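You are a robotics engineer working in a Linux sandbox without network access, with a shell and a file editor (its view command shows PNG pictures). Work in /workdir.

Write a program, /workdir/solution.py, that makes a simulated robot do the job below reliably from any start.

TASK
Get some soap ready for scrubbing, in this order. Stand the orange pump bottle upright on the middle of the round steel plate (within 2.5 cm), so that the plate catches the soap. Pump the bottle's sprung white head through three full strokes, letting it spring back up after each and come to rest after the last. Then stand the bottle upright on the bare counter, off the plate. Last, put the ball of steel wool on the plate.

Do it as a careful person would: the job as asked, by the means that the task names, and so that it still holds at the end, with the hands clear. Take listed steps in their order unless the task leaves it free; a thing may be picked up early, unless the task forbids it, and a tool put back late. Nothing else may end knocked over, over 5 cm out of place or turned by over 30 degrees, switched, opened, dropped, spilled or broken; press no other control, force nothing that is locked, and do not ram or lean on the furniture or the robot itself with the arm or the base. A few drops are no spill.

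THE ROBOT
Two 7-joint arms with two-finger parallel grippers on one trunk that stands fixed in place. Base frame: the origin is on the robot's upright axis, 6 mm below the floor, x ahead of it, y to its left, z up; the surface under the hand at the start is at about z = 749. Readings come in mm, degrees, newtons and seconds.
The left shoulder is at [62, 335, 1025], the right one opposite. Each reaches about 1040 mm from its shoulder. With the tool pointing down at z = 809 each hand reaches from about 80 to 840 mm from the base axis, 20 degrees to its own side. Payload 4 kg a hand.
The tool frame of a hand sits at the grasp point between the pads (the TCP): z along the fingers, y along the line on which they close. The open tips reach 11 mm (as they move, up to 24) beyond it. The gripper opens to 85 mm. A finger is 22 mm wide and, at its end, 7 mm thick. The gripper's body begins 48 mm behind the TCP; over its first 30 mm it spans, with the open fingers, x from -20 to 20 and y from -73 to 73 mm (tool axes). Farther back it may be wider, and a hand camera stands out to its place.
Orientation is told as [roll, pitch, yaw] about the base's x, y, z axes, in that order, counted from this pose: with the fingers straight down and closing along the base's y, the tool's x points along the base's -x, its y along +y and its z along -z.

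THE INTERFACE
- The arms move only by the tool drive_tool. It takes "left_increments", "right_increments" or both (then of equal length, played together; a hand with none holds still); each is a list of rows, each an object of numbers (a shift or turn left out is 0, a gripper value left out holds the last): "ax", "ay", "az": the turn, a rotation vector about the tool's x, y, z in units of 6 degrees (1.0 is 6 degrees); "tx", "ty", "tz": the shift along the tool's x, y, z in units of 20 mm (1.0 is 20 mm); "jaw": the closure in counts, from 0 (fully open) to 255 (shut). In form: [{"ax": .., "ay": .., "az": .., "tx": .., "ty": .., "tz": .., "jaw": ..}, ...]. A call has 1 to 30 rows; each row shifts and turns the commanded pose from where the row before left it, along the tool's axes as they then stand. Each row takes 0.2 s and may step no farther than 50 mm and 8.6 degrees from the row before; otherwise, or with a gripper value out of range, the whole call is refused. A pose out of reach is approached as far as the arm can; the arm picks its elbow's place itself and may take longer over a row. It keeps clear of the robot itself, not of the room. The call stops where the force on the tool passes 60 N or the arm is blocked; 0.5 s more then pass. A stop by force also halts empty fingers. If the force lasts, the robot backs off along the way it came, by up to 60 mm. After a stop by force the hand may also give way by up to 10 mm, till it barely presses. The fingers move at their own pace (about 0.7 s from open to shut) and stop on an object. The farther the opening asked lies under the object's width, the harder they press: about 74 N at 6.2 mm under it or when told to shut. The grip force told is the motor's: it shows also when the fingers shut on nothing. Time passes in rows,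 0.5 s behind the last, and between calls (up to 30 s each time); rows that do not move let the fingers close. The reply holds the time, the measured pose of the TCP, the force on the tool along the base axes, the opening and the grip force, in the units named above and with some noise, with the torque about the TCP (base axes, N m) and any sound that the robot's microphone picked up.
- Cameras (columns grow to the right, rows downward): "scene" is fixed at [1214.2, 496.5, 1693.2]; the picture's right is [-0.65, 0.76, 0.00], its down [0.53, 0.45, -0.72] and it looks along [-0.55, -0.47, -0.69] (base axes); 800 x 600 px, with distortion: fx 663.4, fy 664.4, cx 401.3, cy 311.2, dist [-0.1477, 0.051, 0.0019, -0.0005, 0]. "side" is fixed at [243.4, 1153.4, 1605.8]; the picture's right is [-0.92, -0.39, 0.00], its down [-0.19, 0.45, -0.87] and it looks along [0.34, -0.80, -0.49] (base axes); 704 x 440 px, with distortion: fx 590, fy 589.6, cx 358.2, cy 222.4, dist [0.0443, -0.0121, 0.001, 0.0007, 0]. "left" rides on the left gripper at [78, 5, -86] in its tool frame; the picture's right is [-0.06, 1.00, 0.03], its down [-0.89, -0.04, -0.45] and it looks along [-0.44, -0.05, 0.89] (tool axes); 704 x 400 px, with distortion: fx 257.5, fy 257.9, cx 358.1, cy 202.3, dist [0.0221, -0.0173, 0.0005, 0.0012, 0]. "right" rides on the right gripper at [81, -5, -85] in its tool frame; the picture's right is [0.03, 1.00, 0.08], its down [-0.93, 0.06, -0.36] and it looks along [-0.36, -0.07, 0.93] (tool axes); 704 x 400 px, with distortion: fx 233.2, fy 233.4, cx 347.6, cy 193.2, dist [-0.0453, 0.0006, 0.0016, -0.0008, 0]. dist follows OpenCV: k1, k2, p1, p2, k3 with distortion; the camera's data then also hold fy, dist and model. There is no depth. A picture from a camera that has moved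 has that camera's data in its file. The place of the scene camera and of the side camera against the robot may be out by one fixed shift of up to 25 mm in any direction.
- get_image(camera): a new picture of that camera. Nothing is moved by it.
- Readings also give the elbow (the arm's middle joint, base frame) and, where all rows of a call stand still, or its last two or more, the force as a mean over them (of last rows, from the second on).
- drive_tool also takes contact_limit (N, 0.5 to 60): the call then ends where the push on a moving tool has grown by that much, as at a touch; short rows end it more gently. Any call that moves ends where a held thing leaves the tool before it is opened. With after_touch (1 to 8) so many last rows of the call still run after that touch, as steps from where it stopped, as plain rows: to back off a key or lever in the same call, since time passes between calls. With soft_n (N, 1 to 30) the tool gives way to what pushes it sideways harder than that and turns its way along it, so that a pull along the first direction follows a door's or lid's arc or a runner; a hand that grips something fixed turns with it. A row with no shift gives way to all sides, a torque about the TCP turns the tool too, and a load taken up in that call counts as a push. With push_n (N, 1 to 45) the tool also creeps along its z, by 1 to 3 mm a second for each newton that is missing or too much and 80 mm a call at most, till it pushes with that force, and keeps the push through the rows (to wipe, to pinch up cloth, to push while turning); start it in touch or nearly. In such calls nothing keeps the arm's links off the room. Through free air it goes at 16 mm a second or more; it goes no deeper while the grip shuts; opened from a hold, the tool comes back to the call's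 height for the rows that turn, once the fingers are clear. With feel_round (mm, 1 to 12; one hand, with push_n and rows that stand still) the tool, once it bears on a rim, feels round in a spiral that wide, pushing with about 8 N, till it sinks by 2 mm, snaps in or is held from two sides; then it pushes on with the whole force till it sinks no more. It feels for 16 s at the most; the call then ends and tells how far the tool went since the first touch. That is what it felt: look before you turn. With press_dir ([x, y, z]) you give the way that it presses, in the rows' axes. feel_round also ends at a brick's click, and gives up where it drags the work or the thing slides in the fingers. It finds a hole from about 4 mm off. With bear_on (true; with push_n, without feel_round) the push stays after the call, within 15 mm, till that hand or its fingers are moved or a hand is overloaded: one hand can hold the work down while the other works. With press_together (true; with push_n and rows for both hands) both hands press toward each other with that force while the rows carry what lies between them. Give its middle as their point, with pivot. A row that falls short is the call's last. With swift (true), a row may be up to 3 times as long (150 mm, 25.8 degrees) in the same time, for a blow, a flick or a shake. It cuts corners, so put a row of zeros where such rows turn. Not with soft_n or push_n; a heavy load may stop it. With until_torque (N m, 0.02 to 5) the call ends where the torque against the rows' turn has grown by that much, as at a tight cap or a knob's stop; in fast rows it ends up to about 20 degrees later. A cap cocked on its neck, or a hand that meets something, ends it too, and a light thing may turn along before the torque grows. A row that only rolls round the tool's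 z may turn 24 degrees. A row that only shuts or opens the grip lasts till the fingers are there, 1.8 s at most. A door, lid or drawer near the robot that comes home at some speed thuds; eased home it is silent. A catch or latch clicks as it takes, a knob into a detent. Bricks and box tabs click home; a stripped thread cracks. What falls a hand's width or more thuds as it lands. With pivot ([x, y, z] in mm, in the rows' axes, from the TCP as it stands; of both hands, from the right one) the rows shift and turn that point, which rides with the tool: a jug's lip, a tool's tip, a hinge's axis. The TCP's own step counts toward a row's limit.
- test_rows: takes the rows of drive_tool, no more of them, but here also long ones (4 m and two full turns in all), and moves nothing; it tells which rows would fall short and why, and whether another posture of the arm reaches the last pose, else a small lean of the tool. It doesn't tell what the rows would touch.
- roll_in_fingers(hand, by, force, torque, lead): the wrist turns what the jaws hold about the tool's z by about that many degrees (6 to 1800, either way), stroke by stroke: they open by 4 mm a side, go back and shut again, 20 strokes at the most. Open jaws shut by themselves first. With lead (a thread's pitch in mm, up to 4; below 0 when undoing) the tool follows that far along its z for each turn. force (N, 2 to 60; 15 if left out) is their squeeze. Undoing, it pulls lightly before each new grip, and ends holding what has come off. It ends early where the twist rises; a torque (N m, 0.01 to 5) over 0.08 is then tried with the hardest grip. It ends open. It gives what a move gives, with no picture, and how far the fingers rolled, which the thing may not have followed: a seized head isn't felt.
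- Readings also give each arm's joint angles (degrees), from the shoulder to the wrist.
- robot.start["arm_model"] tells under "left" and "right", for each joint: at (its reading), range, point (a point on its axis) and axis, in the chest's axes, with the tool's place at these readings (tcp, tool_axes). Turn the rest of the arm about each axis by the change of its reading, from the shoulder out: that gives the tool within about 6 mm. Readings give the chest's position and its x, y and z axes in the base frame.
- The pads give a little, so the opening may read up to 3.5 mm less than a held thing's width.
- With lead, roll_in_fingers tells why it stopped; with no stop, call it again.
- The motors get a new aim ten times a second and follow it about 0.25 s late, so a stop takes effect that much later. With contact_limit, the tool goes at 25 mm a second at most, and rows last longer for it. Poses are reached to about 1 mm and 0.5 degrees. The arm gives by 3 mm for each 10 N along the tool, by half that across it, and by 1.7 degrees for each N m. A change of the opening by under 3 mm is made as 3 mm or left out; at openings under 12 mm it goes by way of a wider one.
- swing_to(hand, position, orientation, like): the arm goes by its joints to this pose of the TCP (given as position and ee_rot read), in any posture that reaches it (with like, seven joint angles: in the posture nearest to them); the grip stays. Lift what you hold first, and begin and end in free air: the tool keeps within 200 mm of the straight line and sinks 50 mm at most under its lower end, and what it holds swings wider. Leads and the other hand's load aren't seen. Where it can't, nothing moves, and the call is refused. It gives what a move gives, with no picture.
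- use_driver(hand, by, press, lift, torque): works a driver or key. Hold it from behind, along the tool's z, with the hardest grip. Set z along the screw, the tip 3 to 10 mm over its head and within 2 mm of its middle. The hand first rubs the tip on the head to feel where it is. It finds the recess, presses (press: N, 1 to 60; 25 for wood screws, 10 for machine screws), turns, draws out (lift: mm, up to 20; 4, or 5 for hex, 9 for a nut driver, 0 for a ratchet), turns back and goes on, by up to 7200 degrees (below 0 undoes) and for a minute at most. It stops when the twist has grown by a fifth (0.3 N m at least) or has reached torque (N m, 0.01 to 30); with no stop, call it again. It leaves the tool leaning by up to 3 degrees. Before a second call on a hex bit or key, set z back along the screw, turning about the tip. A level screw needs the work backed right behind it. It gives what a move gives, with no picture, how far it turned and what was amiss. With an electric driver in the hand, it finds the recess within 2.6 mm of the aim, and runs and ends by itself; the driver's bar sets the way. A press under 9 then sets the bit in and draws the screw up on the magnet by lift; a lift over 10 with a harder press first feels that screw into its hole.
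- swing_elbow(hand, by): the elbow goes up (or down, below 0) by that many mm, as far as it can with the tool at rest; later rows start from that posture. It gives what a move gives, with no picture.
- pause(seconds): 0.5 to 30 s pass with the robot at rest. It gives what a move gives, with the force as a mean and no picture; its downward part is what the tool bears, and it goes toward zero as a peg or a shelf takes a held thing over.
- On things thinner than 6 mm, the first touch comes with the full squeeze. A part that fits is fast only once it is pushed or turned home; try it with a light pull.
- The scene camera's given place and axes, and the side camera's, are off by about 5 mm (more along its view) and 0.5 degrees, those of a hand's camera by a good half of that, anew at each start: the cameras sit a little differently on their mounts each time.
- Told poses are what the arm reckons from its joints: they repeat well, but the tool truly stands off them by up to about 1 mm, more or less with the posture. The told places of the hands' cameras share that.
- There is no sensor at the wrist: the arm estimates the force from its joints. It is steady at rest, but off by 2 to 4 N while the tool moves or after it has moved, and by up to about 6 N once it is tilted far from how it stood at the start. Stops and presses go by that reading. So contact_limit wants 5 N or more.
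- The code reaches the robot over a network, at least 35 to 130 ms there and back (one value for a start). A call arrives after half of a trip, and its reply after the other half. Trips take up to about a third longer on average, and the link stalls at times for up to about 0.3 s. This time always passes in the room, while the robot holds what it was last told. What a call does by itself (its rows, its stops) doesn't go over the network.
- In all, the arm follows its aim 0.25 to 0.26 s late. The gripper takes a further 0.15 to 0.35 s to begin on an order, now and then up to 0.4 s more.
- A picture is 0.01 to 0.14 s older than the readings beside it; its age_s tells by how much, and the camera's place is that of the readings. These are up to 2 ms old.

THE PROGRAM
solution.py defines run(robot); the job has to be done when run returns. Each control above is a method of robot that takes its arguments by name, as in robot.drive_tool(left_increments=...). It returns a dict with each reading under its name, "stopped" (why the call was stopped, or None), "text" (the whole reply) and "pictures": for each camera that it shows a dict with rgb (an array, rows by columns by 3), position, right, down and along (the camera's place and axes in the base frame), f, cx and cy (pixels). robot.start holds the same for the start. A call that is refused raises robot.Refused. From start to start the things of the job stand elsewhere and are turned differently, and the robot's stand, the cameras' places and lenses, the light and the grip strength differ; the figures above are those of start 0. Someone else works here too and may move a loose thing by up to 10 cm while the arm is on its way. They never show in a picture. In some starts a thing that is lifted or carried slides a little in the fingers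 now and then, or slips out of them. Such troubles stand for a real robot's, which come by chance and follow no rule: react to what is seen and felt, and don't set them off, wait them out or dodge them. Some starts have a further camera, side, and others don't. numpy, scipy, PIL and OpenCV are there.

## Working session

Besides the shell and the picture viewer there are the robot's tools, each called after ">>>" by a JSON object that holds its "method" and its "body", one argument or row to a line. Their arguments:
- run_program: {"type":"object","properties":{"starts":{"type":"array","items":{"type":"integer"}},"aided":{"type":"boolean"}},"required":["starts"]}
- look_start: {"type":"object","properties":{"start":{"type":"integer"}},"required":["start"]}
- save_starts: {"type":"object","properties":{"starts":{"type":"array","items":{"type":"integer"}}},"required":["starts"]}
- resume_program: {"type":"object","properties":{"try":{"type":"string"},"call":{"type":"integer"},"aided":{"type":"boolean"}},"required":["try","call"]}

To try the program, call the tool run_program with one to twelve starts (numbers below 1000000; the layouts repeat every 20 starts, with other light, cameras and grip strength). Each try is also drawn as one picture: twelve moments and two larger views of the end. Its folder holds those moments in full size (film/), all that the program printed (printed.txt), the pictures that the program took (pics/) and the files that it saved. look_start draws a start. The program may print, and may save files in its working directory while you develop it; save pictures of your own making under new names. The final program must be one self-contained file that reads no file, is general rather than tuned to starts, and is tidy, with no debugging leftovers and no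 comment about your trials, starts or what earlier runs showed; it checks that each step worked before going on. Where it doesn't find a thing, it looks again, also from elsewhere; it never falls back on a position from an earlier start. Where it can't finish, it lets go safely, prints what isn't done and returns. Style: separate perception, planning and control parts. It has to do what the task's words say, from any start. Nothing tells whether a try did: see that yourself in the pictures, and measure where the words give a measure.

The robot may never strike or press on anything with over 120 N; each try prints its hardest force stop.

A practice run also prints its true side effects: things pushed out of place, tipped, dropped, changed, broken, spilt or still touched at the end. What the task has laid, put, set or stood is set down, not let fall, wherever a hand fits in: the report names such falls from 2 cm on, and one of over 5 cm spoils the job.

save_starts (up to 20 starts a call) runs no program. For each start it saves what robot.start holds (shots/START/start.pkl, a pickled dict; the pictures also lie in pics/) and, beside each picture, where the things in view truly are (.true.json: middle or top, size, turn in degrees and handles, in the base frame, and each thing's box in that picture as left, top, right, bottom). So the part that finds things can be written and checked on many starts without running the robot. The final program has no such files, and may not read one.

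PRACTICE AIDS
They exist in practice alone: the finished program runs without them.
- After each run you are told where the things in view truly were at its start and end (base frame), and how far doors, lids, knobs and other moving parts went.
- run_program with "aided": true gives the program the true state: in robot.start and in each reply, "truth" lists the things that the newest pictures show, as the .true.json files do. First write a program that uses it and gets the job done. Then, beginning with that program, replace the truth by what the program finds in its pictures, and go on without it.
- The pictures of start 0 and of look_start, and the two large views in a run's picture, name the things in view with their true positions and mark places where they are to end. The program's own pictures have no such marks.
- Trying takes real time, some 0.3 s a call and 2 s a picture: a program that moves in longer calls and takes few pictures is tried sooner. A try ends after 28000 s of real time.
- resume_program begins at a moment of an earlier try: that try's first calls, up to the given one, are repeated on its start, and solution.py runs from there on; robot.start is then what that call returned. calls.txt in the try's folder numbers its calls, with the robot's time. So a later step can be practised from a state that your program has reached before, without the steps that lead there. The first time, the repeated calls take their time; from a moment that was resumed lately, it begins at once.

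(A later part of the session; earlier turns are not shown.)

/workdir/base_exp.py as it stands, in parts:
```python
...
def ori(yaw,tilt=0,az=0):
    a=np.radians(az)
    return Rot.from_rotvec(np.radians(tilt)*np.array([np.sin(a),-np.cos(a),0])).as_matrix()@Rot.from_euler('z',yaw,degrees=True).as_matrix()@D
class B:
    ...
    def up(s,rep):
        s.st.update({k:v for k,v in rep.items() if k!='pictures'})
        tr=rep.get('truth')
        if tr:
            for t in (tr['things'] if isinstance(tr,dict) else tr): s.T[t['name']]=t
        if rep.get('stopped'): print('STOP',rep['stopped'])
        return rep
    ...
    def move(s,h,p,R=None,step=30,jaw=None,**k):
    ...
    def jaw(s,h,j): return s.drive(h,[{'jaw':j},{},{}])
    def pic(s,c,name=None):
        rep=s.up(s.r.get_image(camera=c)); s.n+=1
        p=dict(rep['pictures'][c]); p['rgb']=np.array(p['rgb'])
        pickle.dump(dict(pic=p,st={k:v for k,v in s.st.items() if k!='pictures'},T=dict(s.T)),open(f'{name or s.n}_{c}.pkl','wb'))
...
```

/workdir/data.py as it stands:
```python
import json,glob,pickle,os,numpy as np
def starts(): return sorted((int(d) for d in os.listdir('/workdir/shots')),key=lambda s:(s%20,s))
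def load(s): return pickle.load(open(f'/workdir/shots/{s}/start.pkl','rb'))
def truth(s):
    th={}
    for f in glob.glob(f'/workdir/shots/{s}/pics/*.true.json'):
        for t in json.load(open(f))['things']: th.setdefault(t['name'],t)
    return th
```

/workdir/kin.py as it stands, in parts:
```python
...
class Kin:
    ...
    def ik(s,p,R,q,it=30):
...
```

```bash
cd /workdir; cat runs/007_start34/log.txt | tr -d ',' | sed 's/\.0 / /g; s/None//g' | cut -c1-100 | grep -v -E '^(30|50|70) '; python3 -c "
from data import *
s=load(14);print(s['left_position'],s['right_position'])
for k in starts():
    s=load(k)
    if k<20: print(k,np.round(s['left_joint angles']).astype(int),np.round(s['right_joint angles']).astype(int))"
```

```text
above 12.1 [399.8 200 1017.7] [1.5 0.1 0.4] 65.3 0.1 [400 200 820.0] 0 15  -0 
pre 13.2 [400.4 199.9 968.2] [0.6 1.4 0.9] 65.3 0.1 [400 200 820.0] 0 15  -0 
at 16.5 [400.6 200 901.9] [1 1.3 0.8] 65.3 0 [435 112 820.0] 0 10  -0 
pre 19.3 [435.2 111.7 967.9] [1.1 0.1 0.6] 65.3 0.1 [435 112 820.0] 0 10  -0 
at 22.6 [435.7 112.5 901.7] [1 -0.1 0.2] 65.3 0.1 [435 112 820.0] 0 10  -0 
grip 24.5 [435.5 112.6 902.1] [1.2 -0.3 0.4] 31.3 48.6 [435 112 820.0] 0 10  -0 
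lift 27.4 [435.1 111.6 947.0] [0.2 0.8 -2.8] 31.3 49.1 [435 111 865.0] 0 11  -0 
carry 28.6 [440.8 191.8 947.1] [1.7 -1.2 -3.4] 31.3 48.8 [441 191 865.0] 0 10  -0 
carry 29.8 [448 271.7 948.3] [0.6 -0.3 -3.8] 31.3 49.2 [448 272 866.0] 0 11  -0 
carry 30.9 [453.4 351.1 946.5] [0.8 0.3 -4.0] 31.3 48.8 [454 351 865.0] 0 11  -0 
carry 32.1 [459.9 431.1 946.1] [1.4 0.1 -3.9] 31.3 48.8 [460 430 864.0] 0 11  -0 
down 36.1 [460.4 430.3 906.2] [0.1 0 -2.6] 31.3 49 [460 430 825.0] 0 11  -0 stopped in row 16 (left 
shut 41 [459 431.3 977.7] [1.1 0.4 -0.2] 0 39.2 [460 430 824.0] 0 11  -0 
0 42.6 [459.9 430.9 955.5] [0.3 0.1 1.0] 0 38.6 [460 430 824.0] 0 11  -0 
1 43.4 [460.1 431 955.3] [-0.8 -0.1 6.0] 0 39.5 [460 430 825.0] 0 11  -0 
2 44.1 [460.2 430.9 953.8] [-0.9 -0.3 9.4] 0 38.8 [460 430 825.0] 0 11  1.5 
3 44.9 [461 431.2 952.3] [-1.7 0.2 11.6] 0 39.9 [461 430 825.0] 0 11  3.1 
4 45.7 [460.7 431.1 950.2] [-2.8 -0.3 13.6] 0 38.7 [461 430 825.0] 0 11  5.1 
5 46.5 [460.5 431.1 948.8] [-2.7 -0.1 15.5] 0 38.2 [461 430 825.0] 0 11  6.7 
6 47.3 [461 430.9 946.6] [-3.7 0.5 17.8] 0 39 [461 430 825.0] 0 11  8.8 
7 48 [461.5 431.3 944.5] [-3.6 -0.1 21.0] 0 39.3 [461 430 825.0] 0 11  10.8 
8 48.8 [460.5 430.8 942.3] [-3.2 -0.9 22.1] 0 39.2 [461 430 825.0] 0 11  12.6 
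9 49.6 [460.6 431.1 940.5] [-4 -1.5 24.0] 0 38.9 [461 430 825.0] 0 11  14.5 
10 50.4 [460.8 430.8 938.9] [-5 0.3 25.6] 0 39.1 [461 430 825.0] 0 11  16 
11 51.2 [460.6 430.9 938.4] [-5.4 -1.1 30.5] 0 38.4 [461 430 825.0] 0 11  16.6 
12 52 [460.7 430.9 938.4] [-6.5 -0.9 36.1] 0 38.9 [461 430 825.0] 0 11  16.6 
13 52.8 [460.9 431 938.4] [-8 -1.1 42.1] 0 38.3 [462 430 825.0] 0 11  16.6 
14 53.5 [461.5 431.1 938.4] [-9.2 -1 47.9] 0 39.5 [462 430 825.0] 0 11  16.6 
up 54.9 [460.2 430.5 992.4] [1.2 1.2 0.5] 0 39.6 [462 430 824.0] 0 11  -0 
wool 62.1 [485.1 655.2 833.3] [1.9 0.7 1.8] 84.8 0 [515 661 771.0]   789 -0 
at 65.3 [515.1 660.8 778.5] [1.1 1.7 1.8] 84.8 0 [515 661 771.0]   789 -0 
90 72 [514.9 661.1 779.1] [0 0.4 4.5] 54.4 5.6 [517 662 770.0]   789 -0 
lift 73 [514.9 660.8 810.7] [1.8 1.1 1.4] 54.4 5.8 [517 661 799.0]   818 -0 
carry 74.4 [475.2 631 811.0] [1.7 1 2.0] 54.4 5.5 [477 631 799.0]   818 -0 
carry 75.9 [434.9 601.4 810.7] [0.8 -0.2 1.4] 54.4 5.4 [437 602 799.0]   818 -0 
end 80.3 [435 601.6 871.3] [0.6 1.4 1.7] 85.2 0.1 [436 601 771.0]   789 -0 
[443.8, 478.1, 1071.8] [376.2, 6.1, 1076.7]
0 [ 23  23 -17  72   7  85 141] [-52  19 -87  88  19  91 145]
1 [  8  20 -32  77  11  86 141] [129 -24  83  85  24  98 137]
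2 [ 32   1   2  79   0 100 150] [ 32   6  -3  74   0 100 145]
3 [ -15    1   13   85    0   94 -152] [ 40  33  -2  40   1 106 138]
4 [-39  30 -78  78  29  95 146] [ -6  18 -43  79  12  88 144]
5 [-12  28 -43  84  19  76 148] [-32  23 -57  87  19  80 154]
6 [-35  14 -66  81  12  93 150] [  7  20 -32  77  10  86 142]
7 [ -5  16 -39  81  10  87 147] [-30  18 -66  88  17  85 143]
8 [  7  24 -36  80  14  81 137] [-43  16 -58  83  13  88 165]
9 [  23   14   54   87  -11   85 -148] [ 48  22   0  78   0  80 133]
10 [ 17   8 -21  80   3  93 142] [ 27   1  -2  76   0 103 151]
11 [ -4  16 -37  83  10  85 147] [ -4  31 -43  74  21  83 143]
12 [ 28   4  -4  80   0  96 147] [-28  21 -68  88  20  84 139]
13 [  4  22 -35  84  13  78 140] [-30  24 -53  93  20  73 153]
14 [   5   15   35   86   -8   81 -150] [ 47  21   0  75   0  84 133]
15 [-29  34 -51  81  26  78 157] [  0  28 -14  89   7  64 164]
16 [ -6  18 -42  87  12  80 143] [-31  30 -68  81  28  87 144]
17 [ -9   9 -34  77   5  95 156] [ 12   4 -21  81   1  96 147]
18 [  7  21 -32  81  11  81 141] [-57  20 -93  88  20  92 144]
19 [ 25  37 -15  49   9  95 144] [  34   25   71   83  -24   89 -144]
```

```bash
cd /workdir; cat base_exp.py kin.py | sed "s/if rep.get('stopped'): print.*/pass/" > solution.py; cat >> solution.py <<'E'
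def run(robot):
    b=B(robot); K={h:Kin(robot.start,h) for h in('left','right')}; h='left'
    def swing(h,p,R):
        q=K[h].ik(np.array(p),R,np.radians([30,30,0,80,0,50,0]))[0][0]
        b.up(robot.swing_to(hand=h,position=list(map(float,p)),orientation=Rot.from_matrix(R@D).as_euler('xyz',degrees=True).tolist(),like=np.degrees(q).tolist()))
    F=open('log.txt','w',buffering=1)
    def sh(tag,n='hand wash bottle'):
        t=b.T[n]; print(tag,b.st['t'],np.round(np.array(t['centre'])-b.st[h+'_position']).astype(int),b.st[h+'_force'][2],b.st[h+'_width'],b.st[h+'_grip_force'],t.get('tilt'),t.get('yaw'),b.T['hand wash pump']['now'],(b.st['stopped'] or '')[:90],[l for l in b.st['text'].split('\n')[17:] if 'chest' not in l and 'stopped' not in l],file=F)
    b.move('right',[380,-330,1120])
    bo=b.T['hand wash bottle']; c=np.array(bo['centre']); z0,z1=bo['foot_top_z']
    R=ori(bo['yaw']+90)
    swing(h,[c[0],c[1],z1+100],R); b.jaw(h,60)
    for k in range(3):
        c=np.array(b.T['hand wash bottle']['centre']); R=ori(b.T['hand wash bottle']['yaw']+90)
        b.move(h,[c[0],c[1],z1+80],R)
        b.move(h,[c[0],c[1],z1+14],R,step=10,contact_limit=10); sh('at')
        if np.linalg.norm(c-b.T['hand wash bottle']['centre'])<3: break
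        b.move(h,[c[0],c[1],z1+80],R)
    b.jaw(h,255);sh('grip'); pl=np.array(b.T['steel side plate']['centre'])
    for a,e in((c,pl),(pl,c)):
        b.move(h,[a[0],a[1],z1+14+35],R,step=15); sh('lift')
        for f in(.25,.5,.75,1): b.move(h,[*(a+f*(e-a))[:2],z1+14+35],R,step=15); sh('carry')
        rep=b.move(h,[e[0],e[1],z1+8],R,step=3,contact_limit=6); sh('down')
        b.jaw(h,60); sh('open')
        if e is pl: b.jaw(h,255); sh('grip')
    b.move(h,[c[0],c[1],z1+100],R)
    d=c-[62,335,0]; az=np.degrees(np.arctan2(d[1],d[0])); R=ori(az+180,80,az); u=np.array([np.cos(np.radians(az)),np.sin(np.radians(az)),0])
    g=np.r_[b.T['hand wash bottle']['centre'][:2],z0+80]-3*u
    b.move(h,g-110*u+[0,0,150],R,jaw=0); b.move(h,g-80*u,R); b.pic(h); g=np.r_[b.T['hand wash bottle']['centre'][:2],z0+80]-3*u; b.move(h,g-70*u,R)
    b.move(h,g,R,step=10,contact_limit=7); b.pic(h); sh('at'); b.jaw(h,70); b.pic(h); sh('grip')
    b.move(h,g+[0,0,35],R,step=15); sh('lift')
    for f in(.25,.5,.75,1): b.move(h,g+[*(f*(pl-c))[:2],35],R,step=15); sh('carry')
    b.move(h,g+[*(pl-c)[:2],-5],R,step=3,contact_limit=6); sh('down'); b.jaw(h,0); sh('open')
E
```

```text
(no output)
```

>>> {"method": "run_program", "body": {
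  "starts": [6,26,46,66,86,106],
  "aided": true
}}

```text
start 6: the program ran to its end; ended at 83 s after 40 calls; force stops 0; side effects: the hand isn't clear of hand wash; picture: runs/008_start6/film.png
truly, at the start (base frame, mm): hand wash bottle middle [510.0, -89.0, 880.0], turned 97.0 degrees; steel side plate middle [663.0, 163.0, 821.0], turned -143.0 degrees; hand wash pump middle [532.0, -86.0, 980.0], slid to -0.0 (shut 0.0, open 17.0); utility counter top [764.0, 75.0, 813.0], turned 140.0 degrees; steel scourer middle [921.0, 222.0, 831.0]; lantern charging cradle middle [543.0, -252.0, 829.0], turned -130.0 degrees; lantern charger wall switch middle [694.0, -365.0, 1003.0], turned to -11.0 degrees (shut -11.0, open 11.0); lantern charging cradle plug middle [645.0, -432.0, 999.0], turned -130.0 degrees; lantern charging cradle cord middle [618.0, -396.0, 860.0]; yard door bolt middle [312.0, -515.0, 1105.0], slid to 0.0 (shut 0.0, open 52.0)
truly, at the end (base frame, mm): hand wash bottle middle [663.0, 162.0, 885.0], turned 98.0 degrees; steel side plate middle [663.0, 163.0, 821.0], turned -143.0 degrees; hand wash pump middle [686.0, 165.0, 984.0], slid to -0.0 (shut 0.0, open 17.0); utility counter top [764.0, 75.0, 813.0], turned 140.0 degrees; steel scourer middle [921.0, 222.0, 831.0]; yard door bolt middle [312.0, -515.0, 1105.0], slid to 0.0 (shut 0.0, open 52.0); lantern charging cradle plug middle [645.0, -432.0, 999.0], turned -130.0 degrees; washing powder box middle [959.0, 91.0, 938.0], turned -150.0 degrees; lantern charger wall switch middle [694.0, -365.0, 1003.0], turned to -11.0 degrees (shut -11.0, open 11.0); lantern charging cradle middle [543.0, -252.0, 829.0], turned -130.0 degrees; top utility drawer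 middle [836.0, 352.0, 653.0], slid to 28.9 (shut 0.0, open 331.0); lantern charging cradle cord middle [618.0, -396.0, 860.0]; clothes peg middle [963.0, 365.0, 823.0], turned 149.0 degrees; clothes peg middle [970.0, 389.0, 823.0], turned 150.0 degrees; clothes peg middle [982.0, 409.0, 823.0], turned 148.0 degrees; clothes peg middle [993.0, 430.0, 823.0], turned 149.0 degrees
truly, parts that move: hand wash pump slides from 0 (shut) to 17 (open) mm: -0 at the start, -0 to -0 on the way, -0 at the end; lantern charger wall switch turns from -11 (shut) to 11 (open) degrees: -11 at the start, -11 to -11 on the way, -11 at the end; yard door bolt slides from 0 (shut) to 52 (open) mm: 0 at the start, 0 to 0 on the way, 0 at the end; top utility drawer slides from 0 (shut) to 331 (open) mm: 28.9 at the start, 28.9 to 28.9 on the way, 28.9 at the end

start 26: the program ran to its end; ended at 78 s after 37 calls; force stops 0; side effects: none; picture: runs/008_start26/film.png
truly, at the start (base frame, mm): hand wash bottle middle [510.0, -89.0, 880.0], turned 97.0 degrees; steel side plate middle [663.0, 163.0, 821.0], turned -143.0 degrees; hand wash pump middle [532.0, -86.0, 980.0], slid to -0.0 (shut 0.0, open 17.0); utility counter top [764.0, 75.0, 813.0], turned 140.0 degrees; steel scourer middle [921.0, 222.0, 831.0]; yard door bolt middle [312.0, -515.0, 1105.0], slid to 0.0 (shut 0.0, open 52.0); lantern charging cradle middle [543.0, -252.0, 829.0], turned -130.0 degrees; lantern charger wall switch middle [694.0, -365.0, 1003.0], turned to -11.0 degrees (shut -11.0, open 11.0); lantern charging cradle plug middle [645.0, -432.0, 999.0], turned -130.0 degrees
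truly, at the end (base frame, mm): hand wash bottle middle [566.0, -47.0, 880.0], turned 55.0 degrees; steel side plate middle [663.0, 163.0, 821.0], turned -143.0 degrees; hand wash pump middle [585.0, -60.0, 980.0], slid to -0.0 (shut 0.0, open 17.0); utility counter top [764.0, 75.0, 813.0], turned 140.0 degrees; steel scourer middle [921.0, 222.0, 831.0]; yard door bolt middle [312.0, -515.0, 1105.0], slid to 0.0 (shut 0.0, open 52.0); lantern charging cradle plug middle [645.0, -432.0, 999.0], turned -130.0 degrees; washing powder box middle [959.0, 91.0, 938.0], turned -150.0 degrees; lantern charger wall switch middle [694.0, -365.0, 1003.0], turned to -11.0 degrees (shut -11.0, open 11.0); lantern charging cradle middle [543.0, -252.0, 829.0], turned -130.0 degrees; top utility drawer middle [836.0, 352.0, 653.0], slid to 28.9 (shut 0.0, open 331.0); lantern charging cradle cord middle [618.0, -396.0, 860.0]; clothes peg middle [963.0, 365.0, 823.0], turned 149.0 degrees; clothes peg middle [970.0, 389.0, 823.0], turned 150.0 degrees; clothes peg middle [982.0, 409.0, 823.0], turned 148.0 degrees; clothes peg middle [993.0, 430.0, 823.0], turned 149.0 degrees
truly, parts that move: hand wash pump slides from 0 (shut) to 17 (open) mm: -0 at the start, -0 to -0 on the way, -0 at the end; yard door bolt slides from 0 (shut) to 52 (open) mm: 0 at the start, 0 to 0 on the way, 0 at the end; lantern charger wall switch turns from -11 (shut) to 11 (open) degrees: -11 at the start, -11 to -11 on the way, -11 at the end; top utility drawer slides from 0 (shut) to 331 (open) mm: 28.9 at the start, 28.9 to 28.9 on the way, 28.9 at the end

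start 46: the program ran to its end; ended at 83 s after 37 calls; force stops 0; side effects: the hand isn't clear of hand wash; picture: runs/008_start46/film.png
truly, at the start (base frame, mm): hand wash bottle middle [510.0, -89.0, 880.0], turned 97.0 degrees; steel side plate middle [663.0, 163.0, 821.0], turned -143.0 degrees; hand wash pump middle [532.0, -86.0, 980.0], slid to -0.0 (shut 0.0, open 17.0); utility counter top [764.0, 75.0, 813.0], turned 140.0 degrees; steel scourer middle [921.0, 222.0, 831.0]; yard door bolt middle [312.0, -515.0, 1105.0], slid to 0.0 (shut 0.0, open 52.0); lantern charging cradle middle [543.0, -252.0, 829.0], turned -130.0 degrees
truly, at the end (base frame, mm): hand wash bottle middle [665.0, 162.0, 885.0], turned 99.0 degrees; steel side plate middle [663.0, 163.0, 821.0], turned -143.0 degrees; hand wash pump middle [687.0, 165.0, 984.0], slid to -0.0 (shut 0.0, open 17.0); utility counter top [764.0, 75.0, 813.0], turned 140.0 degrees; steel scourer middle [921.0, 222.0, 831.0]; yard door bolt middle [312.0, -515.0, 1105.0], slid to 0.0 (shut 0.0, open 52.0); lantern charging cradle plug middle [645.0, -432.0, 999.0], turned -130.0 degrees; washing powder box middle [959.0, 91.0, 938.0], turned -150.0 degrees; lantern charger wall switch middle [694.0, -365.0, 1003.0], turned to -11.0 degrees (shut -11.0, open 11.0); lantern charging cradle middle [543.0, -252.0, 829.0], turned -130.0 degrees; top utility drawer middle [836.0, 352.0, 653.0], slid to 28.9 (shut 0.0, open 331.0); lantern charging cradle cord middle [618.0, -396.0, 860.0]; clothes peg middle [963.0, 365.0, 823.0], turned 149.0 degrees; clothes peg middle [970.0, 389.0, 823.0], turned 150.0 degrees; clothes peg middle [982.0, 409.0, 823.0], turned 148.0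 degrees; clothes peg middle [1061.0, 312.0, 823.0], turned 152.0 degrees
truly, parts that move: hand wash pump slides from 0 (shut) to 17 (open) mm: -0 at the start, -0 to -0 on the way, -0 at the end; yard door bolt slides from 0 (shut) to 52 (open) mm: 0 at the start, 0 to 0 on the way, 0 at the end; lantern charger wall switch turns from -11 (shut) to 11 (open) degrees: -11 at the start, -11 to -11 on the way, -11 at the end; top utility drawer slides from 0 (shut) to 331 (open) mm: 28.9 at the start, 28.9 to 28.9 on the way, 28.9 at the end

start 66: the program ran to its end; ended at 75 s after 37 calls; force stops 0; side effects: hand wash tipped; side plate was pushed out of place; picture: runs/008_start66/film.png
truly, at the start (base frame, mm): hand wash bottle middle [510.0, -89.0, 880.0], turned 97.0 degrees; steel side plate middle [663.0, 163.0, 821.0], turned -143.0 degrees; hand wash pump middle [532.0, -86.0, 980.0], slid to -0.0 (shut 0.0, open 17.0); utility counter top [764.0, 75.0, 813.0], turned 140.0 degrees; steel scourer middle [921.0, 222.0, 831.0]; lantern charging cradle middle [543.0, -252.0, 829.0], turned -130.0 degrees
truly, at the end (base frame, mm): hand wash bottle middle [619.0, -20.0, 849.0], turned 153.0 degrees; steel side plate middle [725.0, 265.0, 821.0], turned -137.0 degrees; hand wash pump middle [678.0, 63.0, 840.0], slid to -0.0 (shut 0.0, open 17.0); utility counter top [764.0, 75.0, 813.0], turned 140.0 degrees; steel scourer middle [921.0, 222.0, 831.0]; yard door bolt middle [312.0, -515.0, 1105.0], slid to 0.0 (shut 0.0, open 52.0); lantern charging cradle plug middle [645.0, -432.0, 999.0], turned -130.0 degrees; washing powder box middle [959.0, 91.0, 938.0], turned -150.0 degrees; lantern charger wall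 switch middle [694.0, -365.0, 1003.0], turned to -11.0 degrees (shut -11.0, open 11.0); lantern charging cradle middle [543.0, -252.0, 829.0], turned -130.0 degrees; top utility drawer middle [836.0, 352.0, 653.0], slid to 28.9 (shut 0.0, open 331.0); lantern charging cradle cord middle [618.0, -396.0, 860.0]; clothes peg middle [963.0, 365.0, 823.0], turned 149.0 degrees; clothes peg middle [970.0, 389.0, 823.0], turned 150.0 degrees; clothes peg middle [982.0, 409.0, 823.0], turned 148.0 degrees; clothes peg middle [1061.0, 312.0, 823.0], turned 152.0 degrees
truly, parts that move: hand wash pump slides from 0 (shut) to 17 (open) mm: -0 at the start, -0 to 0.2 on the way, -0 at the end; yard door bolt slides from 0 (shut) to 52 (open) mm: 0 at the start, 0 to 0 on the way, 0 at the end; lantern charger wall switch turns from -11 (shut) to 11 (open) degrees: -11 at the start, -11 to -11 on the way, -11 at the end; top utility drawer slides from 0 (shut) to 331 (open) mm: 28.9 at the start, 28.9 to 28.9 on the way, 28.9 at the end

start 86: the program ran to its end; ended at 77 s after 37 calls; force stops 0; side effects: none; picture: runs/008_start86/film.png
truly, at the start (base frame, mm): hand wash bottle middle [510.0, -89.0, 880.0], turned 97.0 degrees; steel side plate middle [663.0, 163.0, 821.0], turned -143.0 degrees; hand wash pump middle [532.0, -86.0, 980.0], slid to -0.0 (shut 0.0, open 17.0); utility counter top [764.0, 75.0, 813.0], turned 140.0 degrees; steel scourer middle [921.0, 222.0, 831.0]; yard door bolt middle [312.0, -515.0, 1105.0], slid to 0.0 (shut 0.0, open 52.0); lantern charging cradle middle [543.0, -252.0, 829.0], turned -130.0 degrees
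truly, at the end (base frame, mm): hand wash bottle middle [575.0, -36.0, 880.0], turned 44.0 degrees; steel side plate middle [663.0, 163.0, 821.0], turned -143.0 degrees; hand wash pump middle [591.0, -52.0, 980.0], slid to -0.0 (shut 0.0, open 17.0); utility counter top [764.0, 75.0, 813.0], turned 140.0 degrees; steel scourer middle [921.0, 222.0, 831.0]; yard door bolt middle [312.0, -515.0, 1105.0], slid to 0.0 (shut 0.0, open 52.0); lantern charging cradle plug middle [645.0, -432.0, 999.0], turned -130.0 degrees; washing powder box middle [959.0, 91.0, 938.0], turned -150.0 degrees; lantern charger wall switch middle [694.0, -365.0, 1003.0], turned to -11.0 degrees (shut -11.0, open 11.0); lantern charging cradle middle [543.0, -252.0, 829.0], turned -130.0 degrees; top utility drawer middle [836.0, 352.0, 653.0], slid to 28.9 (shut 0.0, open 331.0); lantern charging cradle cord middle [618.0, -396.0, 860.0]; clothes peg middle [963.0, 365.0, 823.0], turned 149.0 degrees; clothes peg middle [970.0, 389.0, 823.0], turned 150.0 degrees; clothes peg middle [982.0, 409.0, 823.0], turned 148.0 degrees; clothes peg middle [1061.0, 312.0, 823.0], turned 152.0 degrees
truly, parts that move: hand wash pump slides from 0 (shut) to 17 (open) mm: -0 at the start, -0 to -0 on the way, -0 at the end; yard door bolt slides from 0 (shut) to 52 (open) mm: 0 at the start, 0 to 0 on the way, 0 at the end; lantern charger wall switch turns from -11 (shut) to 11 (open) degrees: -11 at the start, -11 to -11 on the way, -11 at the end; top utility drawer slides from 0 (shut) to 331 (open) mm: 28.9 at the start, 28.9 to 28.9 on the way, 28.9 at the end

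start 106: the program ran to its end; ended at 84 s after 40 calls; force stops 0; side effects: none; picture: runs/008_start106/film.png
truly, at the start (base frame, mm): hand wash bottle middle [510.0, -89.0, 880.0], turned 97.0 degrees; steel side plate middle [663.0, 163.0, 821.0], turned -143.0 degrees; hand wash pump middle [532.0, -86.0, 980.0], slid to -0.0 (shut 0.0, open 17.0); utility counter top [764.0, 75.0, 813.0], turned 140.0 degrees; steel scourer middle [921.0, 222.0, 831.0]; lantern charging cradle middle [543.0, -252.0, 829.0], turned -130.0 degrees; lantern charger wall switch middle [694.0, -365.0, 1003.0], turned to -11.0 degrees (shut -11.0, open 11.0); lantern charging cradle plug middle [645.0, -432.0, 999.0], turned -130.0 degrees; yard door bolt middle [312.0, -515.0, 1105.0], slid to 0.0 (shut 0.0, open 52.0); lantern charging cradle cord middle [618.0, -396.0, 860.0]
truly, at the end (base frame, mm): hand wash bottle middle [562.0, -67.0, 880.0], turned 94.0 degrees; steel side plate middle [663.0, 163.0, 821.0], turned -143.0 degrees; hand wash pump middle [585.0, -66.0, 980.0], slid to -0.0 (shut 0.0, open 17.0); utility counter top [764.0, 75.0, 813.0], turned 140.0 degrees; steel scourer middle [921.0, 222.0, 831.0]; yard door bolt middle [312.0, -515.0, 1105.0], slid to 0.0 (shut 0.0, open 52.0); lantern charging cradle plug middle [645.0, -432.0, 999.0], turned -130.0 degrees; washing powder box middle [959.0, 91.0, 938.0], turned -150.0 degrees; lantern charger wall switch middle [694.0, -365.0, 1003.0], turned to -11.0 degrees (shut -11.0, open 11.0); lantern charging cradle middle [543.0, -252.0, 829.0], turned -130.0 degrees; top utility drawer middle [836.0, 352.0, 653.0], slid to 28.9 (shut 0.0, open 331.0); lantern charging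 cradle cord middle [618.0, -396.0, 860.0]; clothes peg middle [963.0, 365.0, 823.0], turned 149.0 degrees; clothes peg middle [970.0, 389.0, 823.0], turned 150.0 degrees; clothes peg middle [982.0, 409.0, 823.0], turned 148.0 degrees; clothes peg middle [1061.0, 312.0, 823.0], turned 152.0 degrees
truly, parts that move: hand wash pump slides from 0 (shut) to 17 (open) mm: -0 at the start, -0 to -0 on the way, -0 at the end; lantern charger wall switch turns from -11 (shut) to 11 (open) degrees: -11 at the start, -11 to -11 on the way, -11 at the end; yard door bolt slides from 0 (shut) to 52 (open) mm: 0 at the start, 0 to 0 on the way, 0 at the end; top utility drawer slides from 0 (shut) to 331 (open) mm: 28.9 at the start, 28.9 to 28.9 on the way, 28.9 at the end
```

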